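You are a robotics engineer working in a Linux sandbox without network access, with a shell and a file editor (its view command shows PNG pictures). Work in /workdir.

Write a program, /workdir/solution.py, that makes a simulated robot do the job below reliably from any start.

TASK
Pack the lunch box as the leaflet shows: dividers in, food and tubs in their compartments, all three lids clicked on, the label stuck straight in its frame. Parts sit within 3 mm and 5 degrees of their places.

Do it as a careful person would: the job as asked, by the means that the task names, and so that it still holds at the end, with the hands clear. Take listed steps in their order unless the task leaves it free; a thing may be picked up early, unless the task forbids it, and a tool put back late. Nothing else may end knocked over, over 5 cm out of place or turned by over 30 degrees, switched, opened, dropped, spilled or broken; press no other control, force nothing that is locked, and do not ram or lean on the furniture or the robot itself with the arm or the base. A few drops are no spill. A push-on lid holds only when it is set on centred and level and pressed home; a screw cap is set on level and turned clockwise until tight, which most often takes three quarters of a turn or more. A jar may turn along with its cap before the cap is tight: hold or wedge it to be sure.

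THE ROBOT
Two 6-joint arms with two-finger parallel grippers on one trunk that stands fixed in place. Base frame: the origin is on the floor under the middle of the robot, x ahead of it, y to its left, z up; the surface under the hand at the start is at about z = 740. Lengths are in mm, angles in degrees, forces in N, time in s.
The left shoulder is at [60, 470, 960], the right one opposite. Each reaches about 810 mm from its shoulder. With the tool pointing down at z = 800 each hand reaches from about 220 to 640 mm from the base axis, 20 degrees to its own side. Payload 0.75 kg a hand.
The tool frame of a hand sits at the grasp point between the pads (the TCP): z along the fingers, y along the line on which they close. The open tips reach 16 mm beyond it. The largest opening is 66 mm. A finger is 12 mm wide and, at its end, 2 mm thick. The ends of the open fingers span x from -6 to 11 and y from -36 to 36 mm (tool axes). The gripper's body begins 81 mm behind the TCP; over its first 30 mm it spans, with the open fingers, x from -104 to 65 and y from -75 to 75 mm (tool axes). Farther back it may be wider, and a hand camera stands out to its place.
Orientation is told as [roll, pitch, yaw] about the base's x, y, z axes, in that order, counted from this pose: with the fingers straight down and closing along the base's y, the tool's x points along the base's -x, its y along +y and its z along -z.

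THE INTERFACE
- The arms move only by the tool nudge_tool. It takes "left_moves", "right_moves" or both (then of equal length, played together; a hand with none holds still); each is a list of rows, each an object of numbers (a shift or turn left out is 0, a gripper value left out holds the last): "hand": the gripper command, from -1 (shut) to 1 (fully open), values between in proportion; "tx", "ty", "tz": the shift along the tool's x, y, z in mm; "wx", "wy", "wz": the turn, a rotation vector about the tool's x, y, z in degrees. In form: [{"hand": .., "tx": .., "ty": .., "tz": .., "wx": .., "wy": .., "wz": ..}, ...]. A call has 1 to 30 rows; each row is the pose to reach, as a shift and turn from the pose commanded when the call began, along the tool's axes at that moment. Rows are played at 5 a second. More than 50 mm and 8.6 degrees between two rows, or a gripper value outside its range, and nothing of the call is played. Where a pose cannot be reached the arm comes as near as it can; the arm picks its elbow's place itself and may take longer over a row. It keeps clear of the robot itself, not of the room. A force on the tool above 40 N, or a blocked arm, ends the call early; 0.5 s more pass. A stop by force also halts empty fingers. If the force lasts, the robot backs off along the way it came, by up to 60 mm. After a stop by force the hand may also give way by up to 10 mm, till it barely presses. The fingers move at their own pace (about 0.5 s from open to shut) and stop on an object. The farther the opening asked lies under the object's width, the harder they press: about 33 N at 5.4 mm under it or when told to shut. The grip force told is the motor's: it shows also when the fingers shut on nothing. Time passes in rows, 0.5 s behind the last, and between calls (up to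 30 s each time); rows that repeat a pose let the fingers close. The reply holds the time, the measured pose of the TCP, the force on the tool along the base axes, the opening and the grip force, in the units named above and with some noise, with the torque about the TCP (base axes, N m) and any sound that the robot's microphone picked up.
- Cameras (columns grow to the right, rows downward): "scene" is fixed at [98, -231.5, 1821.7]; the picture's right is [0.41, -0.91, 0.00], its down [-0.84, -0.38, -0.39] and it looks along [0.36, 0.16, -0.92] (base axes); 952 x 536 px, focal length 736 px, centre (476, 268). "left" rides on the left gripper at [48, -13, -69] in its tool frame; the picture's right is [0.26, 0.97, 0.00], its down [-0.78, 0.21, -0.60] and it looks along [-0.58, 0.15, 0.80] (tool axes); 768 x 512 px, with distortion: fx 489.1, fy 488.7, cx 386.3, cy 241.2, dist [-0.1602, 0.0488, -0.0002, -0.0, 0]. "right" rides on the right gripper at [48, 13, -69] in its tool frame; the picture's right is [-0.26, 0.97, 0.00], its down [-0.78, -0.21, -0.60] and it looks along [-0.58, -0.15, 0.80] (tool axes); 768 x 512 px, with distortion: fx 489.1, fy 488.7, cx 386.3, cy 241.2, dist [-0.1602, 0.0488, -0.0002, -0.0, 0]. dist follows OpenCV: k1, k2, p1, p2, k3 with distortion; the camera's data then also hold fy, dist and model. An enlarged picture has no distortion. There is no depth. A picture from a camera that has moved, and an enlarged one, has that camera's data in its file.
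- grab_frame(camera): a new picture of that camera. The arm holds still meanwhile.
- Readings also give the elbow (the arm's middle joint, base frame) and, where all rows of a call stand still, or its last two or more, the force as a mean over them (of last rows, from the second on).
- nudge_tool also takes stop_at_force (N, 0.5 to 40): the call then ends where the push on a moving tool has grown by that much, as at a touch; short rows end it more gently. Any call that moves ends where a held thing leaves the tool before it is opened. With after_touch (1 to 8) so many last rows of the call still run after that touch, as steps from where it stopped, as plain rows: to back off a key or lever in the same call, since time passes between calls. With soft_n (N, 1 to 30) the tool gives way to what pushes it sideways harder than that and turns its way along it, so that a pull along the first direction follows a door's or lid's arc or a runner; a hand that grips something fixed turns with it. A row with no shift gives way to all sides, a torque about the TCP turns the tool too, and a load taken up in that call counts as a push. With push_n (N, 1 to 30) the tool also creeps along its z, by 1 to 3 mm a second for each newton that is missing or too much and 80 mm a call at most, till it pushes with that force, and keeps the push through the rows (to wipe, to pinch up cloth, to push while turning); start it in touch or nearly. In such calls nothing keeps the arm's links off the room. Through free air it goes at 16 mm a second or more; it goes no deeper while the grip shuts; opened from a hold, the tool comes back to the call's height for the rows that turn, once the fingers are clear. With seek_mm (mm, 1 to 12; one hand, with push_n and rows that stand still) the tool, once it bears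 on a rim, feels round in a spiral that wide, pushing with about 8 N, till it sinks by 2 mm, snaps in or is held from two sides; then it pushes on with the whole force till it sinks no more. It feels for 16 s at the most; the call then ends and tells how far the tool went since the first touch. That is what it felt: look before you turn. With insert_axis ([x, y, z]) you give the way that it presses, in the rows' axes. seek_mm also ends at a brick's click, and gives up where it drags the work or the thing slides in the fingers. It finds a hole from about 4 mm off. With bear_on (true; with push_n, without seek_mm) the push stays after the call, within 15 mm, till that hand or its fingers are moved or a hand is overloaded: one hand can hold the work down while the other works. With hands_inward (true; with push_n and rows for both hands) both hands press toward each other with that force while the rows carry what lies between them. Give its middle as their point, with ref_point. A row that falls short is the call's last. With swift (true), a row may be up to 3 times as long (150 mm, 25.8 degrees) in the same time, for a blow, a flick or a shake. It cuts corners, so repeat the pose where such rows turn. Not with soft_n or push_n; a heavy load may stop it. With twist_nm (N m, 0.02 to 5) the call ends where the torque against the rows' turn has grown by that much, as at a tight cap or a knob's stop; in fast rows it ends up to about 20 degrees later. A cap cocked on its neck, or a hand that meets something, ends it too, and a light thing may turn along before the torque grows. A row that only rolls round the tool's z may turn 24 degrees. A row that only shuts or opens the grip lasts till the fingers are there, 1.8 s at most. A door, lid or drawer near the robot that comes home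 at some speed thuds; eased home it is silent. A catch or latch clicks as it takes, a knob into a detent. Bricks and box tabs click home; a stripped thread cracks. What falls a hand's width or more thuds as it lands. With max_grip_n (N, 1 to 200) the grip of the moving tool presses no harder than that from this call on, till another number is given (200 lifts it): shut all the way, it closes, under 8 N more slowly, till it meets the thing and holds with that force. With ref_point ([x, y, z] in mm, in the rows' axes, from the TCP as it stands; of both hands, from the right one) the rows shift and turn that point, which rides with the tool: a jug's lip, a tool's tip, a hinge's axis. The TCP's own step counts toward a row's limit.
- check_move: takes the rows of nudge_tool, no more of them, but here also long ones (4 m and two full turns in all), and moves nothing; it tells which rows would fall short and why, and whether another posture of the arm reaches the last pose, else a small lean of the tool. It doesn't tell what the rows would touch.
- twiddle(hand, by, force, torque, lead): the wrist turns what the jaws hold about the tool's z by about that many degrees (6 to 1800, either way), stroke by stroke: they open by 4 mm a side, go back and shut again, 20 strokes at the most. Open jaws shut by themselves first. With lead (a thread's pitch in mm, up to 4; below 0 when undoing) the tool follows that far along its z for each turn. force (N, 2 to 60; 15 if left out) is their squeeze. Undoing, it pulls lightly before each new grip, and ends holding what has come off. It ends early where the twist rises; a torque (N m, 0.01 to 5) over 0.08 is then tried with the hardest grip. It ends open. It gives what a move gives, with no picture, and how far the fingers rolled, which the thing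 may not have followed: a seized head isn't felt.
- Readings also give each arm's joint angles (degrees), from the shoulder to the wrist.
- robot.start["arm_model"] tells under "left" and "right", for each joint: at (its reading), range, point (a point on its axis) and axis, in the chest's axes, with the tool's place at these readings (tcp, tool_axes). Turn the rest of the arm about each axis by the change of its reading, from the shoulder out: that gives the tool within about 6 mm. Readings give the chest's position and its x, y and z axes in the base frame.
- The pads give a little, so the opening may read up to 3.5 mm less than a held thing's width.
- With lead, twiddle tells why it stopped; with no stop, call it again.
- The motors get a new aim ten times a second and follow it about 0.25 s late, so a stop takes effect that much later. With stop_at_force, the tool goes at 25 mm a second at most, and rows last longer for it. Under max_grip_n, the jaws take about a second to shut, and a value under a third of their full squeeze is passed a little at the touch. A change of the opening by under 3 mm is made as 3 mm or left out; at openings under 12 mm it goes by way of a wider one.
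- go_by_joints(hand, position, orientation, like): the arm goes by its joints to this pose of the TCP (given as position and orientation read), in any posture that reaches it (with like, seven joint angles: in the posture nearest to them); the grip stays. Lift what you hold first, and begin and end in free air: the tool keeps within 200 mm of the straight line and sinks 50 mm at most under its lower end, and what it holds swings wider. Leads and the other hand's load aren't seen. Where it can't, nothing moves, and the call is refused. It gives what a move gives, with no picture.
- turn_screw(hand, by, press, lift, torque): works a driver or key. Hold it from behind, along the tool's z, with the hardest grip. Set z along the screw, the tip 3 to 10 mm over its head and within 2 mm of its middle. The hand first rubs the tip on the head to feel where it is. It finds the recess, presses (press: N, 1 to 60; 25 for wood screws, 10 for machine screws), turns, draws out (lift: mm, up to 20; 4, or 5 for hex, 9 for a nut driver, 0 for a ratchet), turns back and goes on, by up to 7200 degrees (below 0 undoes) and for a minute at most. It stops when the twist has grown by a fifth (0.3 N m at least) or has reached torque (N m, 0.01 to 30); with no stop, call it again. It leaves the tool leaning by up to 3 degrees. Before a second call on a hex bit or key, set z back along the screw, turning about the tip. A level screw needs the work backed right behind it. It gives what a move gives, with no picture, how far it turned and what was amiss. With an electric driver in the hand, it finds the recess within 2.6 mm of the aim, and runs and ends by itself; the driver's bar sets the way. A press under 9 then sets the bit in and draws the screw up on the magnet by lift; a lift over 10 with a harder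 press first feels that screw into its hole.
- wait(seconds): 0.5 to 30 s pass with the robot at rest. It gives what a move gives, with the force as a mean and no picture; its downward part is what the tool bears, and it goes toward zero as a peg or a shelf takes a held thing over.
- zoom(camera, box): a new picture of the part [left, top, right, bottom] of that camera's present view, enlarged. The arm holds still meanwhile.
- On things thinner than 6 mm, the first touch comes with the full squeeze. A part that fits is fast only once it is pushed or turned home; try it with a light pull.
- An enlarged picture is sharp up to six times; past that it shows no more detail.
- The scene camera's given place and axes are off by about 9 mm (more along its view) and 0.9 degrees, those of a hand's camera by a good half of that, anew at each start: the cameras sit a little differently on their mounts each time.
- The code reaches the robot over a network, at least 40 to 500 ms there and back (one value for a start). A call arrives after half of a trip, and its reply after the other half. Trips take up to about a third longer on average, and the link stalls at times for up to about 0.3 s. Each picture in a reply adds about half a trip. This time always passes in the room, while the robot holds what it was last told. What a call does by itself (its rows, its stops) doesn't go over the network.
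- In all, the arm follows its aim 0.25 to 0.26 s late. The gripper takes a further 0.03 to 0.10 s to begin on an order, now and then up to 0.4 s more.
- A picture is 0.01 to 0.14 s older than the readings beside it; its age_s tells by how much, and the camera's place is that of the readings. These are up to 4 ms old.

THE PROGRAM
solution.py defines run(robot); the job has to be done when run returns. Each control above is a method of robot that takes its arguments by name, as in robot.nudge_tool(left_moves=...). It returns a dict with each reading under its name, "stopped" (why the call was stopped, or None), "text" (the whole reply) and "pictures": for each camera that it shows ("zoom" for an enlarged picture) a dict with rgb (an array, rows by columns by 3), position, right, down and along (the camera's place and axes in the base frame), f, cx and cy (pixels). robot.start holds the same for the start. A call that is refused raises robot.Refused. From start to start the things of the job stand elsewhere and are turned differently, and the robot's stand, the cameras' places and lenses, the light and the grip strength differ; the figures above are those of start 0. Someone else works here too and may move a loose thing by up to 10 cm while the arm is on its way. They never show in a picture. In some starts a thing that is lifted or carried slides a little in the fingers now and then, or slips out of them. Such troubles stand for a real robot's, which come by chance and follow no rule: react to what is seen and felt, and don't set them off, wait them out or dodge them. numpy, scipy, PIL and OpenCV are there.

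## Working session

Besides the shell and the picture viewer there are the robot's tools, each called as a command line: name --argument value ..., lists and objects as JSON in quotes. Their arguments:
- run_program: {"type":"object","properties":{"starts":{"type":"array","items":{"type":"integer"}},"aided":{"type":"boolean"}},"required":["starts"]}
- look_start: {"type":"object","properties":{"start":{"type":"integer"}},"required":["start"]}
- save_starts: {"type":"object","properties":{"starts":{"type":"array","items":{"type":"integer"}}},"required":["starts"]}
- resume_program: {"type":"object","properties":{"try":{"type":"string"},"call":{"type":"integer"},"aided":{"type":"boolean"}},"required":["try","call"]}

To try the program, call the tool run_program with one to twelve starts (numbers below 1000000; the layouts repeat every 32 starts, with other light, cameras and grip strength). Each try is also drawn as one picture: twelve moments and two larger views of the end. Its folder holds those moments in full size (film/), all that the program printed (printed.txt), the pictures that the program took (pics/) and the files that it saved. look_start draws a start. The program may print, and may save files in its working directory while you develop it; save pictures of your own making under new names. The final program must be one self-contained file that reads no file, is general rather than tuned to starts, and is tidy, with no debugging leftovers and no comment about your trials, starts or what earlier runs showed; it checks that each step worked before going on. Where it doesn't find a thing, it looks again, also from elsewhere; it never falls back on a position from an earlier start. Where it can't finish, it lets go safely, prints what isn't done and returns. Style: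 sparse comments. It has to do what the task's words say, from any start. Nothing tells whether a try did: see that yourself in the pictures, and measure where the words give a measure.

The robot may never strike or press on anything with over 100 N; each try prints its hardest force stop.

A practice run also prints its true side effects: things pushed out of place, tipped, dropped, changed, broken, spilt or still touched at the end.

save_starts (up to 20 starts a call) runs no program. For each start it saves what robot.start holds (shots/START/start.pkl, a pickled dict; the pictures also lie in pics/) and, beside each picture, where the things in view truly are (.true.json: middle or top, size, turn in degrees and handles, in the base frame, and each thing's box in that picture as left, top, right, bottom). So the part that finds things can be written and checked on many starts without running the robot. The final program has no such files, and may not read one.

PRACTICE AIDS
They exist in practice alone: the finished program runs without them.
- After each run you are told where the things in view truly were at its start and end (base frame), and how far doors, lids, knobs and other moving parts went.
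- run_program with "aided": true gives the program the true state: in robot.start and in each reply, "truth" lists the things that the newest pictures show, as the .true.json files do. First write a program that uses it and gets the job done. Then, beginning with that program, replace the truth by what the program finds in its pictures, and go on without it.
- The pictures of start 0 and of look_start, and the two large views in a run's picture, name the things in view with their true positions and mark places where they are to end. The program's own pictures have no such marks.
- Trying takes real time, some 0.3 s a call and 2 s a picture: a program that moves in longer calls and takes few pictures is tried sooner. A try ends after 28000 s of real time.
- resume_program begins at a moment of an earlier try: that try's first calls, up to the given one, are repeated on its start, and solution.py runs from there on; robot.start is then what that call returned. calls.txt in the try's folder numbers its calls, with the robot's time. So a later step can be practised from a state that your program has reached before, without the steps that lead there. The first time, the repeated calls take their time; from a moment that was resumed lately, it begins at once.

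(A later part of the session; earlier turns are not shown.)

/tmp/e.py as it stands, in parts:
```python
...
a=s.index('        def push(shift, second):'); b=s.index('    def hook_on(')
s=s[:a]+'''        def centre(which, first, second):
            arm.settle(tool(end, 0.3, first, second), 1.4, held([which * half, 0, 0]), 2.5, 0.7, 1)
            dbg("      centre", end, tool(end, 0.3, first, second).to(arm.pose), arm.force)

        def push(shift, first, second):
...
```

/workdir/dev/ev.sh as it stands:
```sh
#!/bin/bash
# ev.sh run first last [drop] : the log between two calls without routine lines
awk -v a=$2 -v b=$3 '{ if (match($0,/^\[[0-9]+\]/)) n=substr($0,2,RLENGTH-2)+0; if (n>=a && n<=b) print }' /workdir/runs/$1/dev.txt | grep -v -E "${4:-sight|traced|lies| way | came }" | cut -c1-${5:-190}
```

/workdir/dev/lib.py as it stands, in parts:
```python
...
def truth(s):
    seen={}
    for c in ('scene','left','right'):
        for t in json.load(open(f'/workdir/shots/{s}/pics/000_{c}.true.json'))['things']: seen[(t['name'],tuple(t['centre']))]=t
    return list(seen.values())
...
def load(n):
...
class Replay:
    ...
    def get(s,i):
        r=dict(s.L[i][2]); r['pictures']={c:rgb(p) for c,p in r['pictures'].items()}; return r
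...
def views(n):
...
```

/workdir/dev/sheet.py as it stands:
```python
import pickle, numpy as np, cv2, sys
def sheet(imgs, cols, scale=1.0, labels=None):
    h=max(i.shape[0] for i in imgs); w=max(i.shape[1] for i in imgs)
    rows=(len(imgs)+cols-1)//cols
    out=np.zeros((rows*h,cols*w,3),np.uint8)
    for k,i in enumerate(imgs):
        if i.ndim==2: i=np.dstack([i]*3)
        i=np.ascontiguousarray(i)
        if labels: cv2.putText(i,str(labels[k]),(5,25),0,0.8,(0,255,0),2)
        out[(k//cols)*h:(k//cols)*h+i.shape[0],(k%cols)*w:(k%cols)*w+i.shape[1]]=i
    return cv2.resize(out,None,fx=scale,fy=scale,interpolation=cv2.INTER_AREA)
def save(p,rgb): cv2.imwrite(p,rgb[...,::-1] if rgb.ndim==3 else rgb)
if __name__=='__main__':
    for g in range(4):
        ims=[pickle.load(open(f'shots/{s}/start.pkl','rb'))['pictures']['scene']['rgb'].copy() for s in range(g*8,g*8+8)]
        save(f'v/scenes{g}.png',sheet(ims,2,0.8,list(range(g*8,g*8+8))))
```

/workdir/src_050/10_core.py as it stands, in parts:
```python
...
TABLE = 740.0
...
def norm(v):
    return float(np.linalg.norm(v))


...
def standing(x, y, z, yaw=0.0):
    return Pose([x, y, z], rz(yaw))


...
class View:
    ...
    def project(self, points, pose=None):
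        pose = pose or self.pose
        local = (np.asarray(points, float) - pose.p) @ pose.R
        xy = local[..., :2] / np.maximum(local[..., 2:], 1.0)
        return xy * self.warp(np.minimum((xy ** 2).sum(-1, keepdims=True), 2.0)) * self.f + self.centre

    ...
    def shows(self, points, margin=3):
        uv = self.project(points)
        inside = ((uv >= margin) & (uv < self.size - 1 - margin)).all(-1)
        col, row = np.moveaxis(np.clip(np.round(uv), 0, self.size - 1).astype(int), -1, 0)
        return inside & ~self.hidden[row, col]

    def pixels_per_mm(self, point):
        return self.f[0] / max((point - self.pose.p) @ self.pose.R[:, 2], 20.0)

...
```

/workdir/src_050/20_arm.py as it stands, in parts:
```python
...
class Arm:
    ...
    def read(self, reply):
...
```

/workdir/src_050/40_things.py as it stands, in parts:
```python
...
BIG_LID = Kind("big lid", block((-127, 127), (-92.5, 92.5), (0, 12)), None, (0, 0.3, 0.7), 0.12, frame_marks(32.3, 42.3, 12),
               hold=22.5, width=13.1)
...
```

View /workdir/runs/051_start13/film.png

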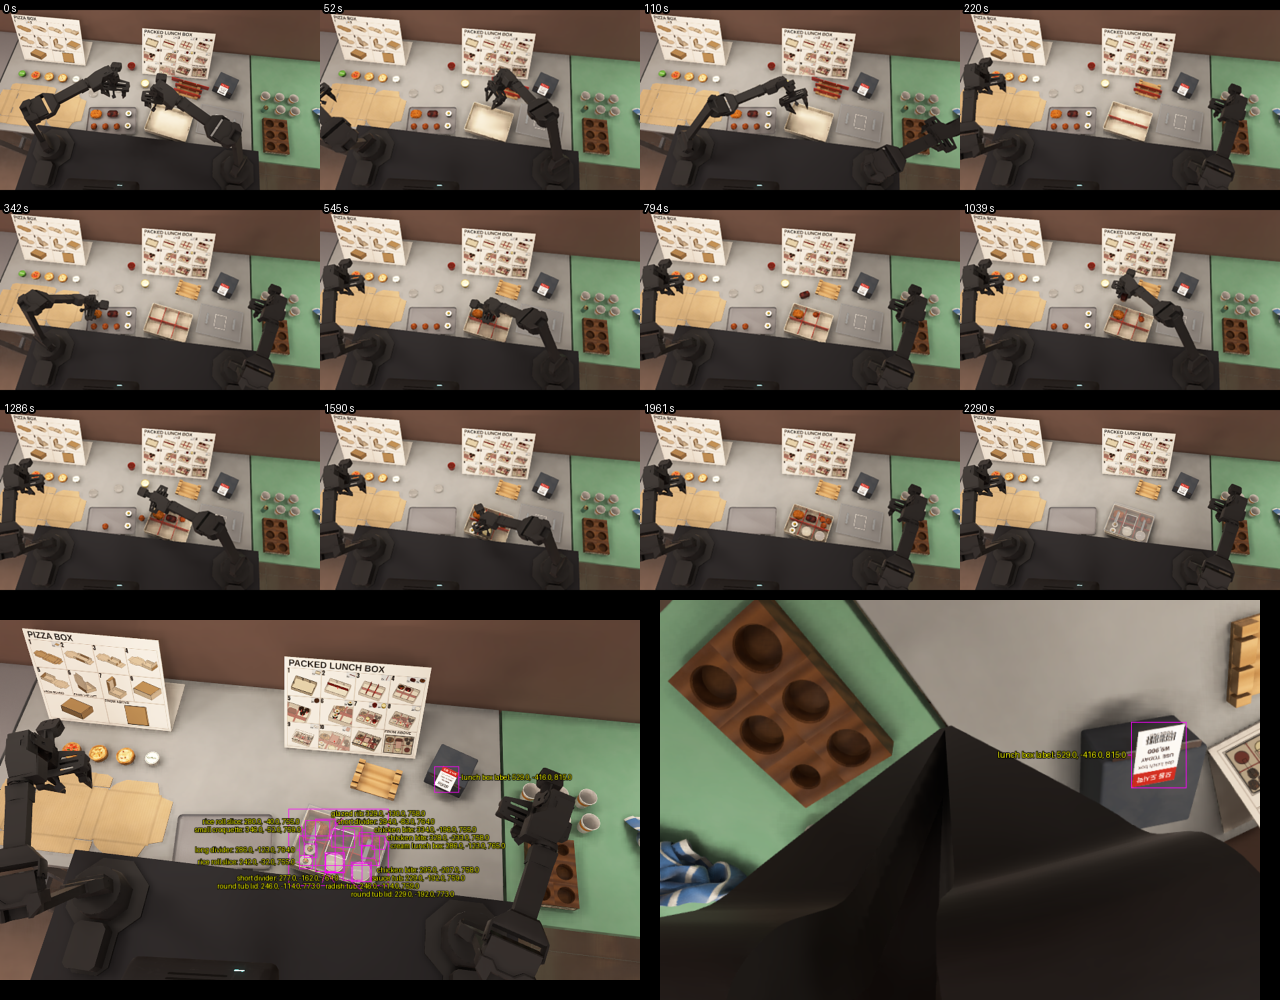

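```bash
cd /workdir && cat src/50_plan.py; cat dev/lib.py | head -60; ls shots | wc -l
```

```text
# ---------------------------------------------------------------- room and grasps

PAD = np.array([3.0, 0.0, 11.0])
HAND_BODY = [((-32, 28), (-75, 75), (-105, -81)), ((-45, 40), (-45, 45), (-215, -105)), ((38, 62), (-25, 25), (-84, -60)),
             ((-104, -45), (-24, 24), (-135, -97))]


def finger(gap, side, depths):
    return np.vstack([block(np.linspace(-1.45 - 0.35 * t, 8.47 + 0.2 * t, 4),
                            side * (gap / 2 + np.array([0.094 * t, 1.5 + 0.44 * min(t, 58)])), [16 - t]) for t in depths])


@functools.lru_cache(64)
def hand_points(gap):
    """Points on the hand's surface, in tool axes."""
    depths = np.r_[0:48:1.5, 48:98:7]
    body = [block(*(np.linspace(a, b, int((b - a) / 25) + 2) for a, b in part)) for part in HAND_BODY]
    return np.vstack([finger(gap, 1, depths), finger(gap, -1, depths)] + body)


def arm_parts(arm, q):
    """The arm as convex bodies."""
    tool, q = arm.forward(q), q + arm.offset
    elbow = arm.shoulder + arm.upper * (rz(arm.sense * q[0]) @ ry(q[1] + arm.crook))[:, 2]
    cube = block(*[(-38, 38)] * 3)
    return ([tool(finger(arm.width, side, np.arange(0, 98, 4))) for side in (1, -1)]
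            + [tool(np.vstack([block((-15, 0, 21), side * (arm.width / 2 + np.array([0.08 * (16 - z), 16, 31])), [z])
                               for z in (-30, -55, -81)])) for side in (1, -1)]
            + [tool(block(*part)) for part in HAND_BODY]
            + [np.vstack([elbow + cube, end + cube]) for end in (arm.shoulder, tool([0, 0, -arm.hand]))])


class Solid:
    """A block that stands on the origin of its pose; corner rounds its upright edges and bevel its level ones."""

    def __init__(self, pose, a, b, height, corner=0.0, bevel=0.0):
        self.pose, self.half = pose * Pose([0, 0, height / 2]), np.array([a, b, height / 2])
        self.corner, self.bevel = corner, bevel

    def distance(self, points):
        d = np.abs((points - self.pose.p) @ self.pose.R) - self.half + [self.corner, self.corner, self.bevel]
        out = np.maximum(d, 0)
        flat = np.hypot(out[..., 0], out[..., 1]) + np.minimum(d[..., :2].max(-1), 0) - self.corner + self.bevel
        return np.hypot(np.maximum(flat, 0), out[..., 2]) + np.minimum(np.maximum(flat, d[..., 2]), 0) - self.bevel

    def corners(self):
        return self.pose(block(*[(-h, h) for h in self.half]))


PLATFORM = Solid(standing(-124, 0, 0), 300, 650, 862)


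def solid_of(kind, pose):
    return Solid(pose, *kind.half, kind.height, kind.corner, 11.0 * (kind.rough > 1.5))


def walls(pose, a, b, height, thickness):
    return ([Solid(pose * Pose([s * (a - thickness / 2), 0, 0]), thickness / 2, b, height) for s in (1, -1)]
            + [Solid(pose * Pose([0, s * (b - thickness / 2), 0]), a, thickness / 2, height) for s in (1, -1)])


def clearance(poses, points, solids, most=30.0):
    """For each pose, how near its points come to any of the solids."""
    cloud = np.array([pose(points) for pose in poses])
    least = np.full(len(poses), most)
    for solid in solids:
        extent = np.abs(solid.pose.R) @ solid.half + most
        low = cloud[..., 2].min(0) < solid.pose.p[2] + extent[2]
        if low.any():
            near = (np.abs(cloud[:, low, :2] - solid.pose.p[:2]) < extent[:2]).all(-1).any(1)
            least[near] = np.minimum(least[near], solid.distance(cloud[near][:, low]).min(1))
    return least


@functools.lru_cache(None)
def grasps(kind):
    """Tool poses in the thing's axes, each as (cost, on taking it, once it hangs in the fingers)."""
    spots, rolls, pitches = [(0, 0, 0, 0), (1.5, 0, 3, 0), (4, 0, 5.5, 0)], [0], range(-40, 41, 10)
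    upright = kind in (LONG, SHORT)
    if kind in (TUB_LID, CAPPED_TUB, RADISH, SAUCE):
        spots, pitches = spots[:1 if kind.rough > 1 else 3], [*pitches, -35, 35, -45, 45]
    elif upright:
        spots = [(abs(x) / 25, x, 0, 0) for x in ((0, -40, 40) if kind is LONG else (-24, 24))]
        rolls, pitches = [0, -4, 4, -8, 8, -13, 13, -18, 18, -24, 24, -30, 30], range(-30, 31, 10)
    elif kind is BIG_LID:
        spots, pitches = [(0, x, 0, 90) for x in HANDLES], range(-30, 31, 10)
    elif kind.rough > 1.5:
        rolls, pitches = [0, -12, 12, -20, 20, -23, 23] if kind.round else [0, -6, 6], [*pitches, -5, 5]
    options = []
    for (cost, x, z, yaw), pitch, roll in itertools.product(spots, pitches, rolls):
        if abs(roll) * z > 100:
            continue
        rise = abs(roll) / (5 if upright else 9) + min(abs(pitch) / 14, 2.1) * (kind is TUB_LID)
        taking = standing(x, 0, kind.hold + z + rise, yaw) * Pose(R=rx(roll) @ ry(pitch) @ DOWNWARD) * Pose(-PAD)
        hanging = standing(x, 0, kind.hold) * Pose(R=ry(pitch) @ DOWNWARD) * Pose(-PAD) if upright else taking
        cost += (pitch / 15) ** 2 + abs(pitch) / 20 + abs(roll) * (1 if upright else (1 + z) / 8)
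        options.append((cost, taking, hanging))
    return sorted(options, key=lambda entry: entry[0])


def turns(kind, pose):
    return [pose * Pose(R=rz(angle)) for angle in range(0, 360, 15 if kind.round else 180)]


def reach_cost(arm, tool, rise):
    """What speaks against a posture, and its joint angles; None where the tool can't be there and rise from it."""
    span = max(norm(tool.up(z)([0, 0, -arm.hand]) - arm.shoulder) for z in (0, rise))
    spare = arm.upper + arm.fore - span
    q = arm.joints(tool, None, 4, np.array([8, 1, 8, 8, 8, 8])) if 4 < spare < 385 else None
    if q is None or q[4] < 10:
        return None
    stretch = max(0, 14 - spare) ** 2 / 8 + max(0, 30 - spare) ** 2 / 120 + max(0, 70 - spare) / 25
    return stretch + max(0, 16 - q[4]) / 4 + (q[5] / 140) ** 4 + (q[3] / 60) ** 2, q


def stances(arm, poses, grasp, points, solids, soft):
    """The poses of a thing at which this grasp is possible, as (cost, pose, joint angles)."""
    options = [(pose, reach_cost(arm, pose * grasp, TABLE + 65 - pose.p[2])) for pose in poses]
    options = [(pose, *found) for pose, found in options if found]
    if not options:
        return []
    tools = [pose * grasp for pose, _, _ in options]
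    room, far = clearance(tools, points, solids, 8.0), clearance(tools, points, soft, 15.0)
    return [(cost + 0.5 * max(0, 5 - r) ** 2 + (15 - f) / 10, pose, q)
            for (pose, cost, q), r, f in zip(options, room, far) if r > -0.7]


class Plan:
    """One arm takes a thing and sets it down at the pose end. The tool's poses are in the thing's axes."""

    def __init__(self, cost, arm, taking, hanging, end, gap):
        self.cost, self.arm, self.taking, self.hanging, self.end, self.gap = cost, arm, taking, hanging, end, gap


def grip_width(kind):
    """The opening at which the fingers touch a thing."""
    return 14.0 if kind is BIG_LID else min(2 * kind.half[1], kind.width + 3.5 - (kind.rough > 1.5))


def best_plan(arms, kind, start, end, solids, soft, margins=(7, 4.5), dislike=None):
    """The cheapest way to bring a thing from start to end; margins are the fingers' play on each side as they take it."""
    best, narrow = None, hand_points(min(OPENING, grip_width(kind) + 2))
    near = norm(start.p - end.p) < 15
    for (cost, taking, hanging), arm in itertools.product(grasps(kind), arms):
        if best and cost > best.cost:
            break
        ends = [entry for entry in stances(arm, turns(kind, end), hanging, narrow, solids, soft)
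                if not best or cost + entry[0] < best.cost]
        lean = 180 - hanging.tilt
        for extra, margin in enumerate(margins if ends else ()):
            gap = min(OPENING, grip_width(kind) + 2 * margin)
            low = max(0, 3.2 - taking(hand_points(gap))[:, 2].min())
            starts = stances(arm, turns(kind, start), taking, np.vstack([hand_points(gap), narrow]), solids, soft)
            for (a, first, p), (b, last, q) in itertools.product(starts, ends):
                total = cost + 1.5 * extra + 2 * low ** 2 + a + b + abs(p[5] - q[5]) / 120 * (1 + lean / 8)
                total += (dislike(arm, q) if dislike else 0) + 4 * (near and abs(p[5] - q[5]) > 12)
                if not best or total < best.cost:
                    turn = start.inv() * first
                    total += 3 * (kind in (CROQUETTE, RIB) and abs(wrap(last.yaw - turn.yaw - end.yaw)) > 90)
                    if not best or total < best.cost:
                        best = Plan(total, arm, turn * taking, turn * hanging, last * turn.inv(), gap)
            if starts and not low and min(entry[0] for entry in starts) < 1.5:
                break
    return best
import sys, glob, pickle, os, json
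sys.path.insert(0,'/workdir/dev')
exec(''.join(open(f).read() for f in sorted(glob.glob('/workdir/src/*.py'))), globals())
from sheet import sheet, save
np.set_printoptions(precision=2, suppress=True, linewidth=200)
def start(s): return pickle.load(open(f'/workdir/shots/{s}/start.pkl','rb'))
def truth(s):
    seen={}
    for c in ('scene','left','right'):
        for t in json.load(open(f'/workdir/shots/{s}/pics/000_{c}.true.json'))['things']: seen[(t['name'],tuple(t['centre']))]=t
    return list(seen.values())
def rundir(n):
    return sorted(glob.glob(f'/workdir/runs/{int(n):03d}_*'))[0] if str(n).isdigit() else sorted(glob.glob(f'/workdir/runs/{n}*'))[0]
def load(n):
    d=rundir(n); f=open(d+'/log.pkl','rb'); L=[]
    while True:
        try: L.append(pickle.load(f))
        except EOFError: break
    files=sorted(glob.glob(d+'/pics/*.png'),key=lambda s:int(os.path.basename(s).split('_')[0])); by={}
    for x in files: by.setdefault(x.split('_')[-1][:-4],[]).append(x)
    for name,kw,r in L:
        for c,p in r['pictures'].items(): p['file']=by[c].pop(0)
    return L
def rgb(p):
    p=dict(p); p['rgb']=cv2.imread(p['file'])[...,::-1].copy(); return p
class Done(BaseException): pass
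class Replay:
    class Refused(Exception): pass
    def __init__(s,n):
        s.L=load(n); s.n=0; s.start=s.get(0)
    def get(s,i):
        r=dict(s.L[i][2]); r['pictures']={c:rgb(p) for c,p in r['pictures'].items()}; return r
    def __getattr__(s,name):
        def call(**kw):
            s.n+=1
            if s.n>=len(s.L) or s.L[s.n][0]!=name: raise Done(f'diverged at {s.n} {name}')
            return s.get(s.n)
        return call
class Still:
    def __init__(s,st): s.start=st
def draw(view,P,col=(0,255,0),im=None,r=1):
    im=np.clip(view.rgb,0,255).astype(np.uint8) if im is None else im
    for u in view.project(np.reshape(P,(-1,3))):
        if np.abs(u).max()<5000: cv2.circle(im,tuple(np.round(u*16).astype(int).tolist()),int(16*r),col,-1,cv2.LINE_AA,4)
    return im

def true_scene(s):
    st=start(s); p=st['pictures']['scene']; v=View(p,told_pose(p))
    ts=[t for t in json.load(open(f'/workdir/shots/{s}/pics/000_scene.true.json'))['things'] if 'box' in t and max(t['size'])<75]
    X=np.array([t['centre'] for t in ts]); uv=np.array([[(t['box'][0]+t['box'][2])/2,(t['box'][1]+t['box'][3])/2] for t in ts])
    x=solve(lambda y:(v.project(X,v.pose.nudged(y))-uv).ravel()/0.6,np.zeros(6),[9,9,12,1,1,1],scale=2.0,rounds=8)[0]
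    return v.pose.nudged(x)

def dbg(*a): print(*a)
def checkpoint(s): pass
def truth_of(*a): return ''
def pic(n,call):
    f=glob.glob(rundir(n)+'/pics/%03d_*.png'%call)[0]; p=json.load(open(f[:-3]+'json')) if os.path.exists(f[:-3]+'json') else {}
    return f
def views(n):
34
```

```bash
cd /workdir && cat src/40_things.py
```

```text
# ---------------------------------------------------------------- things

FLOOR = 4.0
TRAY = np.array([144.0, 84.5, 12.0])
HANDLES = (-78, 78)
LYING = np.array([6.0, 6.0, 0.01, 0.01, 0.01, 8.0])


def block(xs, ys, zs):
    return np.array(list(itertools.product(xs, ys, zs)), float)


def turned(*rings):
    return np.vstack([circle(radius, z, 48)[0] for radius, z in rings])


def lump(a, b, height, power, upright):
    """A superellipsoid."""
    ring = circle(1, 0, 48)[0]
    ring = ring / (np.abs(ring) ** power).sum(1, keepdims=True) ** (1 / power) * [a, b, 0]
    return np.vstack([ring * (1 - abs(t) ** upright) ** (1 / upright) + UP * (1 + t) * height / 2
                      for t in np.sin(np.linspace(-1.45, 1.45, 13))])


def silhouette(hull, eye, step):
    """The outline of a convex body, seen from a place."""
    middle = hull.mean(0)
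    rays = unit(hull - eye)
    sight = unit(rays.mean(0))
    side = unit(np.cross(sight, [0.3, 0.9, 0.1]))
    flat = rays @ np.array([side, np.cross(sight, side)]).T * (norm(middle - eye) / np.maximum(rays @ sight, 0.1))[:, None]
    order = cv2.convexHull(np.float32(flat), returnPoints=False).ravel()
    order = np.r_[order, order[0]]
    way = np.r_[0, np.cumsum(np.linalg.norm(np.diff(flat[order], axis=0), axis=1))]
    marks = np.arange(step / 2, way[-1], step)
    points = np.column_stack([np.interp(marks, way, hull[order, k]) for k in range(3)])
    along = unit(np.diff(hull[order], axis=0))[np.searchsorted(way, marks) - 1]
    outward = unit(np.cross(along, points - eye))
    outward *= np.sign(((points - middle) * outward).sum(1))[:, None]
    return np.stack([points, outward, np.cross(unit(points - eye), outward)])


class Kind:
    """A convex shape that stands on its origin and is gripped across its y.

    colour: red against the table's brightness, green over red and blue over red, then how far each of these and its
    mottling may stray. channels: the mix of colours in which it
    is brighter than its ground, by at least contrast. marks: edges to use in place of its silhouette. rough: how far
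    its true outline strays, in mm. width: the opening that the fingers read on it.
    """

    def __init__(self, name, hull, colour=None, channels=(0, 0, -1), contrast=0.2, marks=None, rough=1.0,
                 round=False, squeeze=200.0, hold=14.0, width=2.0):
        self.name, self.hull, self.colour, self.channels, self.contrast = name, hull, colour, channels, contrast
        self.marks, self.rough, self.round, self.squeeze, self.hold = marks, rough, round, squeeze, hold
        self.half, self.height = np.ptp(hull[:, :2], axis=0) / 2, hull[:, 2].max()
        self.corner = 0.0 if len(hull) == 8 else self.half[1] * (1.0 if round else 0.6)
        self.level = self.height / 2 if marks is None else marks[0, 0, 2]
        self.boxed, self.width = self, width

    def outline(self, pose, eye):
        """In the thing's own axes."""
        if self.marks is not None:
            return self.marks
        return silhouette(self.hull, pose.inv()(eye), 1.0 + self.half[0] / 60)

    def image(self, rgb, brightness):
        return rgb @ np.float32(self.channels) / np.float32(brightness * self.contrast)

    def traced(self, view, pose):
        """The pose nearby at which the outline lies on the picture's edges, or None."""
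        pose, fitting, visible = fit_pose(self, pose, [view], reach=2.5)
        dbg("      traced", self.name, pose.p, "%.1f fit %.2f vis %.2f like %.2f" % (pose.yaw, fitting, visible, self.likeness(view, pose)), truth_of("", pose.p))
        needed = 0.8 if self is LABEL else 0.3 + 0.3 / self.rough ** 2
        return pose if fitting > needed and visible > 0.2 else None

    def likeness(self, view, pose):
        """How well the colour at a pose suits this kind, from 0 to 1."""
        ring = circle(1, 0, 16)[0] * np.r_[self.half, 0]
        points = pose(np.vstack([ring * part for part in (0.5, 0.6, 0.7)]) + UP * 0.85 * self.height)
        uv = view.project(points[view.shows(points)])
        if self.colour is None or len(uv) < 8:
            return float(self.colour is None)
        colours = np.array([view.sample(view.rgb[..., k], uv) for k in range(3)]) + 3
        r, g, b = np.median(colours, 1)
        mottle = np.divide(*np.percentile(colours.sum(0), (85, 15)))
        miss = np.log(np.array([r / view.brightness, g / r, b / r, mottle]) / (*self.colour[0], 1)) / self.colour[1]
        return float(np.exp(-0.5 * miss @ miss))


class Divider(Kind):
    """Known by its bright top face and its ends."""

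    def __init__(self, name, length):
        a = length / 2
        super().__init__(name, block((-a, a), (-1.5, 1.5), (0, 40)), ((0.6, 0.39, 0.23), (0.6, 0.35, 0.6, 9)), (1, -1, 0),
                         0.1, rectangle(a, 1.5, 40, 0.7, 2.5), hold=28)

    def outline(self, pose, eye):
        sides = silhouette(self.hull, pose.inv()(eye), 1.5)
        return joined([self.marks, sides[:, (np.abs(sides[0, :, 0]) > self.half[0] - 0.01) & (sides[0, :, 2] > 5)]])

    def slid(self, view, pose, reach):
        """Its long edges fit anywhere along it. Returns the shift at which its ends fit too, how well, and the gain."""
        fits = [fit_pose(self, pose * Pose([x, 0, 0]), [view], [2, 1.5, 0.01, 0.01, 0.01, 0.7], 2.5)
                for x in sorted(range(-reach, reach + 1, 4), key=abs)]
        best, fitting, _ = max(fits, key=lambda fit: fit[1] - 0.002 * norm(fit[0].p - pose.p))
        return Pose([pose.inv()(best.p)[0], 0, 0]), fitting, fitting - fits[0][1]

    def traced(self, view, pose):
        pose = super().traced(view, pose)
        return pose and super().traced(view, pose * self.slid(view, pose, 24)[0])


class Crumbed(Kind):
    """Known by how vivid it is, which its shadow doesn't change."""

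    def image(self, rgb, brightness):
        return vividness(rgb, 2, brightness) / 0.25


class Glazed(Kind):
    """Known from above by its upper half, since the lower one mirrors the ground."""

    def outline(self, pose, eye):
        eye = pose.inv()(eye)
        return silhouette(self.hull[self.hull[:, 2] > 0.51 * self.height * (unit(eye)[2] > 0.82)], eye, 1.5)


class ClearLid(Kind):
    """Its edges are bright or dark by what they mirror, so only their direction counts."""

    def outline(self, pose, eye):
        return joined([self.marks, silhouette(self.hull * 0.965, pose.inv()(eye), 1.5)])

    def traced(self, view, pose):
        down, across = np.gradient(cv2.GaussianBlur(self.image(view.rgb, view.brightness), (0, 0), 1.5))
        lines = np.dstack([down ** 2 - across ** 2, -2 * down * across]) / (down ** 2 + across ** 2 + 0.015)[..., None]
        lines = cv2.GaussianBlur(lines, (0, 0), 1.2) * ~view.hidden[..., None]
        points, _, along = placed(pose, self.outline(pose, view.pose.p))
        u, v = unit(view.project(points + along) - view.project(points)).T
        steps = np.arange(-12, 12.1, 0.75)
        shifts = block(steps, steps, range(-3, 4))
        met = cv2.remap(lines, np.float32(view.project(points + shifts[:, None])), None, cv2.INTER_LINEAR)
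        scores = (met * np.column_stack([u * u - v * v, 2 * u * v])).sum(2).mean(1)
        shift = shifts[scores.argmax()]
        dbg("      traced", shift, "%.2f of %.2f" % (scores.max(), view.shows(points + shift).mean()))
        return pose.shifted(shift * [1, 1, 0]) if scores.max() > 0.48 * max(0.4, view.shows(points + shift).mean()) else None


class Lidded(Kind):
    """A clear lid over the box, known by being cooler in colour than all round it."""

    def __init__(self, name, hull, hold):
        super().__init__(name, hull, rough=1.3, round=True, squeeze=12.0, hold=hold, width=55.2)
        self.level = self.height - 5.5

    def outline(self, pose, eye):
        return silhouette(self.hull[self.hull[:, 2] >= self.height - 11] * [0.96, 0.96, 1], pose.inv()(eye), 1.5)

    def image(self, rgb, brightness):
        return -vividness(rgb, 2, brightness) / 0.05


class Band(Kind):
    """The label's red band, without its lettering."""

    def image(self, rgb, brightness):
        return cv2.morphologyEx(vividness(rgb, 1, brightness), cv2.MORPH_CLOSE, np.ones((9, 9))).clip(0.15) / 0.25


def vividness(rgb, channel, brightness):
    return (rgb[..., 0] - rgb[..., channel]) / (rgb[..., 0] + rgb[..., channel] + np.float32(0.1 * brightness))


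LONG = Divider("long divider", 239)
SHORT = Divider("short divider", 170)
CROQUETTE = Crumbed("croquette", lump(34, 26.2, 28.5, 2.5, 2.8) + [0.6, -1.1, 0], ((1.11, 0.57, 0.19), (0.4, 0.25, 0.6, 2)),
                    rough=3, squeeze=4.0, width=43.2)
RIB = Glazed("rib", lump(31.1, 19.4, 29, 4.7, 3.9) + [0.2, 0.2, 0], ((0.44, 0.53, 0.49), (0.5, 0.4, 0.5, 3)),
             rough=2, squeeze=4.0, width=36.0)
BITE = Crumbed("chicken bite", lump(17.9, 17.9, 27, 2, 2.7), ((0.82, 0.48, 0.21), (0.4, 0.25, 0.6, 2)),
               rough=3, round=True, squeeze=4.0, width=31.8)
ROLL = Kind("rice roll", turned((18.5, 0), (18.5, 22)), ((1.38, 1, 1), (0.3, 0.1, 0.12, 1.5)), (0, 0, 1),
            marks=circle(17.7, 22, 80), round=True, squeeze=4.0, hold=15, width=32.5)
RADISH = Kind("radish tub", turned((22, 0), (25, 30)), ((1.45, 1.05, 0.94), (0.3, 0.1, 0.2, 0.3)), (0, 1, -1), 0.08,
              circle(24.8, 30, 100), round=True, squeeze=8.0, hold=22, width=47.5)
SAUCE = Kind("sauce tub", RADISH.hull, ((0.64, 0.36, 0.28), (0.5, 0.35, 0.5, 1)), (1, -0.5, -0.5), 0.1,
             RADISH.marks, round=True, squeeze=8.0, hold=22, width=47.5)
TUB_LID = ClearLid("tub lid", turned((29, 0), (29, 11)), ((1.03, 1, 1), (0.25, 0.06, 0.08, 0.2)), (0.33, 0.34, 0.33), 0.03,
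                   circle(25.7, 10.5, 100), rough=1.3, round=True, squeeze=12.0, hold=7, width=55.2)
TUB_LID.boxed = Lidded("tub lid", TUB_LID.hull, TUB_LID.hold)
CAPPED_TUB = Lidded("closed tub", turned((22, 0), (29, 24), (29, 35)), 31)
BIG_LID = Kind("big lid", block((-127, 127), (-92.5, 92.5), (0, 12)), None, (0, 0.3, 0.7), 0.12, frame_marks(32.3, 42.3, 12),
               hold=22.5, width=13.1)
LABEL = Kind("label", block((-25, 25), (-35, 35), (0, 0.2)), ((1.43, 1, 1), (0.35, 0.12, 0.15, 9)), (1, 0, 0),
             marks=rectangle(25, 35, 0, 1.5, 1.5))
BAND = Band("band", block((-25, 25), (-8.55, 8.55), (0, 0.2)), marks=rectangle(25, 8.55, 0, 1, 1))
CLOSED_BOX = Kind("box", block((-127, 127), (-92.5, 92.5), (0, 53.5)), None, BIG_LID.channels, BIG_LID.contrast,
                  frame_marks(32.3, 42.3, 53.5))
LUNCH_BOX = Kind("box", block((-123, 123), (-88.5, 88.5), (0, 50)), None, (0.33, 0.34, 0.33), 0.12, RIM_LINE)


class Thing:
    """Its place is in the box's axes; so is its seat, once it lies in the box."""

    def __init__(self, kind, x=0.0, y=0.0, z=FLOOR, yaw=0.0):
        self.kind, self.place = kind, standing(x, y, z, yaw)
        self.box = self.seat = self.last = None
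        self.tries = self.placings = self.dips = self.limit = 0

    @property
    def pose(self):
        return self.box.pose * self.seat if self.box else self.seat

    @property
    def slotted(self):
        return bool(self.box) and isinstance(self.kind, Divider)

    @property
    def look(self):
        return self.kind.boxed if self.box else self.kind

    def put(self, pose, box=None):
        self.box, self.seat = box, box.pose.inv() * pose if box else pose

    def lose(self, where=None):
        self.last = self.pose if where is None else Pose(where, (self.pose or self.last).R)
        self.put(None)

    def miss(self):
        """How far it lies from its place, in mm and in degrees."""
        if not self.box:
            return np.inf, np.inf
        shift, turn = norm((self.seat.p - self.place.p)[:2]), abs(wrap(self.seat.yaw - self.place.yaw, 180))
        return (0, 0) if self.slotted and shift < 2.8 and turn < 1 else (shift, turn * (not self.kind.round))


def search(view, kind, centre, half, floor, yaw=0.0, turn=90.0, expected=False):
    """Likely poses of a thing that stands within a rectangle of the table, each with a score of at most 1.

    Where the thing is expected, its colour counts for less and nearness to the middle for a little.
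    """
    step, found, eye = 1.5, [], view.pose.p
    half = np.broadcast_to(half, 2)
    counts = np.ceil(half / 90).astype(int)
    tile = half / counts
    reach = int(norm(kind.half) / step) + 16
    yaws = [0] if kind.round else yaw + np.linspace(-turn, turn, 2 * int(turn * kind.half.max() / kind.rough / 130) + 3)
    image = kind.image(view.rgb, view.brightness)
    # Squaring a direction makes it the same as its opposite.
    power = 2 if isinstance(kind, ClearLid) else 1
    for index in itertools.product(*map(range, counts)):
        middle = np.r_[centre[:2] - half + (2 * np.array(index) + 1) * tile, floor + kind.level]
        top, seen, grid = view.flat(image, middle[:2], tile + reach * step, middle[2], step)
        seen = np.float32(cv2.erode(seen.view(np.uint8), np.ones((3, 3))))
        if not seen.any():
            continue
        blur = max(0.8, 0.6 * kind.rough)
        slope = np.dstack(np.gradient(cv2.GaussianBlur(top, (0, 0), blur))) @ np.complex64([1, 1j])
        slope = (slope / (np.abs(slope) + 0.2 / blur)) ** power * seen
        best, best_yaw = np.zeros(top.shape), np.zeros(top.shape)
        for angle in yaws:
            pose = standing(*middle[:2], floor, angle)
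            outline = placed(pose, kind.outline(pose, eye))
            points, beside, ahead = (eye + (p - eye) * (middle[2] - eye[2]) / (p[:, 2:] - eye[2])
                                     for p in (outline[0], outline[0] + outline[1], outline[0] + outline[2]))
            outward = np.cross(unit(ahead - points), UP)
            inward = (outward @ [1, 1j, 0] * np.sign(((points - beside) * outward).sum(1))) ** power
            ends = np.abs(outline[1] @ pose.R[:, 0]) > 0.5
            weight = (1 + ends * len(ends) / max(1, ends.sum()) * isinstance(kind, Divider))
            kernel = np.zeros((3, 2 * reach + 1, 2 * reach + 1), np.float32)
            cells = tuple(np.clip(np.round((points - middle)[:, :2] / step).astype(int) + reach, 0, 2 * reach).T)
            for layer, values in zip(kernel, (inward.real, inward.imag, 1)):
                np.add.at(layer, cells, values * weight / weight.sum())
            score = cv2.filter2D(slope.real.copy(), -1, kernel[0]) + cv2.filter2D(slope.imag.copy(), -1, kernel[1])
            score /= np.sqrt(np.maximum(cv2.filter2D(seen, -1, kernel[2]), 0.2))
            best_yaw[score > best] = angle
            best = np.maximum(best, score)
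        best -= 0.05 * expected * (((grid - middle)[..., :2] / tile) ** 2).sum(-1)
        peaks = (best == cv2.dilate(best, np.ones((7, 7)))) & (best > 0.15)
        for i, j in np.argwhere(peaks[reach:-reach, reach:-reach]) + reach:
            pose = standing(*grid[i, j, :2], floor, best_yaw[i, j])
            found.append((best[i, j] * max(0.35 * expected, kind.likeness(view, pose)) ** 0.5, pose))
    return sorted(found, key=lambda entry: -entry[0])


def fit_pose(kind, pose, views, sigma=LYING, reach=5.0, pivot=None):
    """Lays a thing's outline on the pictures; sigma is in the axes of the pivot, or else the thing's own.

    Returns the pose, the share of the outline in sight that lies on an edge, and the share in sight.
    """
    pivot = pivot or pose
    rest = pivot.inv() * pose

    def moved(x):
        return pivot * Pose(x[:3], rot(x[3:6])) * rest

    def grown(outline, x):
        return placed(moved(x), np.stack([outline[0] + x[6] * outline[1], outline[1], outline[2]]))

    scale = max(view.pixels_per_mm(pose.p) for view in views)
    images = [cv2.GaussianBlur(kind.image(view.rgb, view.brightness), (0, 0), max(0.5, 0.2 * kind.rough * scale))
              for view in views]
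    sigma = np.r_[sigma[:3], np.multiply(sigma[3:], 0.001 if kind.round else 1), 0.1 * kind.rough]
    x, least = np.zeros(7), 0.3 / max(1.0, 0.25 * kind.rough * scale)
    for mm in (reach, max(reach / 2, kind.rough), kind.rough, kind.rough):
        outlines = [kind.outline(moved(x), view.pose.p) for view in views]
        parts = [(view, image, least, lambda y, outline=outline: grown(outline, y))
                 for view, image, outline in zip(views, images, outlines)]
        x, _, hits, in_sight = fit_edges(parts, sigma, [max(2.0, round(mm * scale))], x, max(0.6, 0.6 * (kind.rough - 1) * scale))
    dbg('      fit', kind.name, x, hits, in_sight) if globals().get('VERBOSE') else 0
    return moved(x), hits / max(in_sight, 10), in_sight / sum(outline.shape[1] for outline in outlines)
```

```bash
cd /workdir && cat > dev/t_room.py <<'E'
exec(open('/workdir/dev/lib.py').read())
out=[]
for s in range(32):
    b=[t for t in truth(s) if 'cream' in t['name']][0]
    B=standing(*b['centre'][:2],TABLE,b['yaw'])
    out.append((round(B(BIG_LID.hull)[:,0].min()-176,1),s,b['centre'][:2],b['yaw']))
for o in sorted(out)[:12]: print(o)
print([t for t in truth(13) if 'bite' in t['name']][0])
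E
python3 dev/t_room.py; dev/ev.sh 051_start13 0 260 "sight|traced|lies| way | came |lower|slot|centre|trim" 150 | grep -E "drag|divider|box " | head -40
```

```text
(np.float64(10.0), 13, [301.0, -120.0], -101.0)
(np.float64(13.7), 10, [297.0, -54.0], -83.0)
(np.float64(19.8), 5, [299.0, -238.0], -85.0)
(np.float64(30.7), 4, [316.0, -143.0], -82.0)
(np.float64(32.0), 23, [323.0, -86.0], -79.0)
(np.float64(34.5), 1, [331.0, -161.0], -104.0)
(np.float64(42.3), 31, [313.0, -39.0], -91.0)
(np.float64(46.8), 30, [334.0, -187.0], -81.0)
(np.float64(48.4), 16, [359.0, -168.0], 175.0)
(np.float64(51.4), 8, [366.0, -174.0], -8.0)
(np.float64(54.9), 20, [344.0, -178.0], -100.0)
(np.float64(59.0), 21, [371.0, -240.0], -174.0)
{'name': 'chicken bite', 'centre': [228.0, 314.0, 758.0], 'size': [32.0, 34.0, 28.0], 'yaw': -83.0, 'tilt': 0, 'foot_top_z': [744.0, 772.0]}
[58] box [ 300.69 -117.93  740.  ] -100.15682377087404 [([301.0, -120.0, 765.0], -101.0, 0)] [array([1.1 , 1.  , 0.89]), array([1.04, 1.01, 0.94])] [1
[66] long divider right boxed cost 2.5 lean 10 [ 300.69 -117.93  744.  ] [ 23.8   53.56  57.98   7.17  64.83 -60.26] [ 53.73  28.04 108.57   5.7   36.
[86]       drag True [-2.12  0.34  0.  ] -0.05
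[88]       drag True [-3.89  0.87 -0.  ] -0.22
[104] short divider right boxed cost 2.1 lean 0 [310.67 -71.73 744.  ] [ 27.05  48.69  67.07  -2.12  65.94 -52.85] [  55.51   39.44   85.62   -2.12   
[126]       drag True [-0.33 -0.04 -0.  ] 0.05
[128]       drag True [-1.36 -0.91 -0.  ] 0.31
[130]       drag True [-2.33 -3.12 -0.  ] 0.81
[145] short divider right boxed cost 2.0 lean 0 [ 292.89 -152.44  744.  ] [ 29.54  43.36  77.58  -2.11  60.75 -50.13] [ 56.6   26.23 111.31  -2.09  44
[164]       drag True [ 2.12 -0.24  0.  ] -0.37
[166]       drag True [ 3.09  1.55 -0.  ] -0.07
```

```bash
cd /workdir && grep -E "lies (closed|radish|sauce)|lid lies|^\[[0-9]+\] (closed|radish|sauce|tub lid|big lid)" runs/051_start21/dev.txt | cut -c1-160; echo; grep -E "lies (closed|radish|sauce)|lid lies|^\[[0-9]+\] (closed|radish|sauce|tub lid|big lid)" runs/051_start27/dev.txt | cut -c1-160
```

```text
[471] radish tub right boxed cost 3.2 lean 0 [ 371.25 -282.35  744.  ] [ 44.88  58.1   50.27  -1.6   71.3  -15.84] [ 32.15  24.22 116.72  -1.55  38.81 -17.73]
[493]    lies radish tub True [ 0.53 -1.19] -15.0 ('true', array([ 0.9, -1.2,  0. ]), -30, 0)
[495] sauce tub left relay cost 0.1 lean 0 [290.  42. 744.] [ 28.44  49.13  68.41   0.16  62.75 -44.63] [ 61.86  40.78  84.09   0.11  55.39 -41.2 ]
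[512] sauce tub right boxed cost 4.3 lean 0 [ 451.07 -276.88  744.  ] [ 67.07  54.86  54.99  -1.45  69.65 -98.71] [  27.56   32.74   99.31   -1.68   47.72 -112.
[536]    lies radish tub True [ 0.55 -1.17] -15.0 ('true', array([ 1. , -1.2,  0. ]), -30, 0)
[536]    lies sauce tub True [-0.47  0.9 ] -60.0 ('true', array([-0.8,  0.4,  0. ]), 14, 0)
[538] tub lid right relay cost 15.4 lean 35 [324.  46. 744.] None [  68.52   43.67   90.76  -47.58   17.28 -116.33]
[557] tub lid right boxed cost 5.2 lean 0 [ 371.87 -283.52  769.5 ] [63.39 61.33 45.67 -1.48 72.53 77.65] [ 31.34  22.41 117.05  -1.58  40.29  71.5 ]
[585]    lid lies True [-0.99  0.63  0.   -0.   -0.   -0.  ] ('true', array([-0.6,  0.1, -0. ]), 15, 0)
[599]    lies closed tub True [-1.59 -1.5 ] -15.0 ('true', array([-1.1, -2. , 11.5]), 0, 0)
[599]    lies sauce tub True [-0.49  0.88] -60.0 ('true', array([-0.8,  0.4,  0. ]), 14, 0)
[599] closed tub right boxed cost 2.8 lean 0 [ 371.21 -282.43  744.  ] [ 32.04  22.61 117.12  -1.57  40.03 -17.81] [ 32.13  22.87 116.62  -1.57  40.26 -17.71]
[626]    lies closed tub True [0.53 1.86] -15.0 ('true', array([ 1.2,  1.8, 11.5]), -1, 0)
[626]    lies sauce tub True [-0.47  0.89] -60.0 ('true', array([-0.7,  0.4,  0. ]), 14, 0)
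[628] tub lid left relay cost 9.3 lean 30 [288. -84. 740.] [ 32.6   59.2   56.35  10.65  35.75 -17.42] [ 65.98  47.39  80.93  11.69  22.66 -16.62]
[654] tub lid right boxed cost 3.3 lean 0 [ 450.49 -276.11  769.5 ] [ 60.38  37.5   95.03  -1.34  47.02 -15.66] [ 27.46  32.34  98.18  -1.69  49.25 -22.26]
[675]    lid lies True [-1.16 -0.18  0.   -0.    0.    0.  ] ('true', array([-1.3, -0.4, -0. ]), 38, 0)
[688]    lies closed tub True [0.56 1.85] -15.0 ('true', array([ 1.2,  1.8, 11.5]), -1, 0)
[688]    lies closed tub True [-1.76  0.25] -60.0 ('true', array([-1.7,  0.5, 11.5]), -22, 0)
[688] closed tub right boxed cost 6.4 lean 0 [ 451.01 -276.98  744.  ] [ 27.45  32.32  98.6   -1.68  48.85 -22.26] [ 27.33  32.53  98.19  -1.69  49.06 -22.38]
[708]    lies closed tub True [0.55 1.86] -15.0 ('true', array([ 1.2,  1.8, 11.5]), -1, 0)
[708]    lies closed tub True [ 0.62 -1.04] -60.0 ('true', array([ 1.2, -0.7, 11.5]), -21, 0)
[709] big lid right boxed cost 6.8 lean 10 [ 368.27 -239.54  781.5 ] [-19.87  14.72 137.48   5.24  18.02 -20.78] [ 28.39  29.28  97.83  10.42  49.29 -73.93]
[734]    lid lies True [ 1.22 -0.33 -0.   -0.    0.    0.18] 

[478] radish tub left relay cost 2.2 lean 10 [300.  36. 744.] [29.64 55.94 55.87 -3.72 56.74 -5.23] [62.22 37.55 92.22 -4.52 39.02 -2.05]
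[498] radish tub right boxed cost 3.3 lean 0 [ 333.88 -220.37  744.  ] [62.85 55.22 54.66  4.68 68.53 76.91] [ 40.38  24.08 115.94   5.    38.41  82.52]
[519]    lies radish tub True [-0.69 -0.1 ] 30.0 ('true', array([-1.4,  0. ,  0. ]), 69, 0)
[521] sauce tub left relay cost 9.2 lean 30 [240. -80. 740.] [ 31.43  61.63  49.29  16.57  42.85 -44.88] [ 64.42  49.32  75.03  32.26  42.89 -83.94]
[541] sauce tub right boxed cost 2.8 lean 0 [ 336.28 -300.34  744.  ] [  64.19   32.21  101.2     4.64   45.   -101.7 ] [  30.51   18.4   126.82    5.19   33.24
[574]    lies radish tub True [-0.67 -0.1 ] 30.0 ('true', array([-1.4,  0. ,  0. ]), 69, 0)
[574]    lies sauce tub True [-0.96  2.11] 0.0 ('true', array([-1.3,  1.4,  0. ]), -58, 0)
[574] sauce tub right boxed cost 6.9 lean 0 [ 336.27 -300.31  744.  ] [ 30.1   18.7  125.45   5.19  34.32 -17.93] [ 30.14  18.42 125.96   5.19  34.08 -17.89]
[603]    lies radish tub True [-0.67 -0.11] 30.0 ('true', array([-1.4,  0. ,  0. ]), 69, 0)
[603]    lies sauce tub True [-1.25  0.13] 0.0 ('true', array([-1.4, -0.6,  0. ]), -58, 0)
[604] tub lid right boxed cost 11.9 lean 20 [ 333.76 -219.68  769.5 ] [ 37.23  61.33  48.94  19.47  52.74 -45.72] [  30.51   25.99  113.13   30.95   47.77 -125.
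[653]    lid lies True [ -0.19   1.14   0.    -0.     0.   120.  ] ('true', array([-0.7,  1.1, -0. ]), 43, 0)
[666]    lies closed tub True [-0.68  0.83] -30.0 ('true', array([-1.4,  1. , 11.5]), 73, 0)
[666]    lies sauce tub True [-1.26  0.12] 0.0 ('true', array([-1.4, -0.6,  0. ]), -58, 0)
[668] tub lid left relay cost 3.7 lean 0 [296.  38. 744.] [40.93 54.96 60.57 -4.04 63.09 36.23] [62.18 43.91 82.42 -4.11 52.45 42.6 ]
[686] tub lid right boxed cost 4.7 lean 0 [ 336.37 -299.05  769.5 ] [63.37 57.01 54.75  4.67 66.66 77.43] [ 29.67  17.42 126.19   5.19  34.86  71.64]
[714]    lid lies True [ 0.31 -0.15  0.   -0.    0.   45.  ] ('true', array([-0.1, -0.7, -0. ]), -56, 0)
[725]    lies closed tub True [-0.68  0.83] -30.0 ('true', array([-1.4,  1. , 11.5]), 73, 0)
[725]    lies closed tub True [-1.   -0.76] 45.0 ('true', array([-1.4, -1.6, 11.5]), -56, 0)
[726] big lid right boxed cost 3.6 lean 0 [ 376.86 -219.06  781.5 ] [-24.72  26.49 114.1    5.65  38.31 -37.86] [ 26.68  18.51 116.26   5.16  43.72  23.71]
[751]    lid lies True [ 0.59  0.12 -0.   -0.   -0.   -0.19] 
```

```bash
cd /workdir && cat > dev/t_slips.py <<'E'
exec(open('/workdir/dev/lib.py').read())
import re
for d in sorted(glob.glob('/workdir/runs/0[3-9]*_*')):
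    if not os.path.exists(d+'/dev.txt'): continue
    txt=open(d+'/dev.txt').read()
    if 'left the tool' not in txt: continue
    f=open(d+'/log.pkl','rb'); L=[]
    while True:
        try: L.append(pickle.load(f))
        except EOFError: break
    for i,(name,kw,r) in enumerate(L):
        if r.get('stopped') and 'left the tool' in r['stopped']:
            side='left' if 'left hand' in r['stopped'] else 'right'
            p=np.array(r[side+'_position']); p0=np.array(L[i-1][2][side+'_position'])
            what=re.findall(r'^\[(\d+)\] ([a-z ]+) (?:left|right) (boxed|relay)',txt,re.M)
            what=[w for w in what if int(w[0])<=i]; what=what[-1] if what else ('','?','')
            nxt=[r2['truth'] for _,_,r2 in L[i+1:i+12] if r2.get('truth') and r2['pictures']]
            key={'rice roll':'roll','tub lid':'round tub','closed tub':'tub'}.get(what[1],what[1])
            ts=[t for T in nxt[:1] for t in T if key in t['name']]
            t=min(ts,key=lambda t:norm(np.array(t['centre'][:2])-p[:2])) if ts else None
            print(os.path.basename(d),i,what[1:], 'from',p0.round(),'at',p.round(), 'rows',len(kw.get(side+'_moves',[])), r['stopped'][11:17], t and (t['centre'],t['tilt']))
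E
python3 dev/t_slips.py
```

```text
038_start0 275 ('chicken bite', 'boxed') from [299.  18. 766.] at [300.  17. 828.] rows 19 row 7  ([310.0, 0.0, 754.0], 0)
038_start37 295 ('chicken bite', 'boxed') from [ 400. -297.  771.] at [ 406. -295.  831.] rows 9 row 8  ([392.0, -296.0, 758.0], 0)
040_start26 88 ('long divider', 'boxed') from [ 666. -249.  790.] at [ 666. -250.  843.] rows 21 row 5  ([673.0, -219.0, 766.0], 0)
041_start18 252 ('chicken bite', 'boxed') from [319. 112. 773.] at [320. 111. 821.] rows 19 row 4  ([331.0, 111.0, 758.0], 0)
041_start21 236 ('chicken bite', 'boxed') from [270.  94. 769.] at [312.  57. 825.] rows 17 row 8  ([262.0, 80.0, 758.0], 0)
041_start46 170 ('croquette', 'boxed') from [325.   9. 770.] at [326.  11. 837.] rows 15 row 7  ([310.0, 9.0, 755.0], 0)
042_start12 235 ('chicken bite', 'boxed') from [399.  48. 769.] at [400.  47. 810.] rows 16 row 4  ([409.0, 48.0, 754.0], 0)
042_start26 255 ('chicken bite', 'boxed') from [289. -92. 771.] at [291. -91. 812.] rows 15 row 4  ([301.0, -119.0, 754.0], 0)
042_start26 653 ('big lid', 'boxed') from [ 408. -607.  770.] at [ 408. -607.  829.] rows 17 row 5  None
042_start37 143 ('croquette', 'relay') from [332. 194. 758.] at [387.  81. 812.] rows 20 row 15 ([368.0, 169.0, 763.0], 12)
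042_start37 274 ('chicken bite', 'boxed') from [ 336. -320.  837.] at [ 340. -324.  837.] rows 30 row 8  ([324.0, -336.0, 759.0], 101)
042_start37 287 ('chicken bite', 'boxed') from [ 330. -335.  772.] at [ 331. -334.  820.] rows 28 row 4  ([322.0, -343.0, 759.0], 99)
042_start46 347 ('chicken bite', 'boxed') from [ 503. -134.  823.] at [ 503. -134.  827.] rows 1 row 1  ([492.0, -136.0, 758.0], 0)
042_start46 348 ('chicken bite', 'boxed') from [ 503. -134.  827.] at [ 503. -135.  826.] rows 1 row 1  ([492.0, -136.0, 758.0], 0)
045_start0 76 ('long divider', 'boxed') from [ 681. -179.  797.] at [ 580. -159.  861.] rows 14 row 12 ([637.0, -135.0, 770.0], 63)
045_start19 515 ('chicken bite', 'relay') from [305. -96. 778.] at [ 497. -174.  887.] rows 16 row 12 ([420.0, -121.0, 760.0], 0)
051_start0 243 ('rib', 'relay') from [426. 262. 767.] at [426. 263. 832.] rows 23 row 6  ([425.0, 264.0, 758.0], 0)
051_start10 255 ('chicken bite', 'boxed') from [422.  22. 767.] at [422.  23. 839.] rows 27 row 8  ([417.0, 20.0, 754.0], 0)
051_start10 355 ('chicken bite', 'boxed') from [418.  28. 767.] at [419.  30. 843.] rows 16 row 7  ([424.0, 16.0, 754.0], 0)
051_start13 348 ('chicken bite', 'boxed') from [356. -69. 846.] at [ 348. -175.  844.] rows 10 row 6  ([360.0, -152.0, 775.0], 41)
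051_start25 199 ('croquette', 'boxed') from [250.  22. 766.] at [249.  20. 841.] rows 30 row 8  ([246.0, 21.0, 755.0], 0)
```

```bash
cd /workdir && cat > dev/t_tum.py <<'E'
exec(open('/workdir/dev/lib.py').read())
run=sys.argv[1]; V=views(run); L=load(run)
tiles=[];names=[]
for k,v in V.items():
    if not int(sys.argv[2])<=k<=int(sys.argv[3]): continue
    T=L[k][2].get('truth') or []
    for t in T:
        if 'bite' in t['name'] and (t['tilt']>5 or len(sys.argv)>4):
            c=np.array(t['centre']); s=v.pixels_per_mm(c)
            if s<2.2 or not v.shows(c[None])[0]: continue
            uv=v.project(c); r=26*s
            M=np.float32([[110/r,0,110-uv[0]*110/r],[0,110/r,110-uv[1]*110/r]])
            tiles.append(cv2.warpAffine(np.clip(v.rgb*1.3,0,255).astype(np.uint8),M,(220,220),flags=cv2.INTER_CUBIC)); names.append('%d t%d z%d'%(k,t['tilt'],c[2]))
print(len(tiles))
step=max(1,len(tiles)//28+1)
save('v/a.png',sheet(tiles[::step],7,1,names[::step]))
E
python3 dev/t_tum.py 051_start13 348 1045
```

```text
Traceback (most recent call last):
  File "/workdir/dev/t_tum.py", line 9, in <module>
    c=np.array(t['centre']); s=v.pixels_per_mm(c)
                               ^^^^^^^^^^^^^^^
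AttributeError: 'tuple' object has no attribute 'pixels_per_mm'
```

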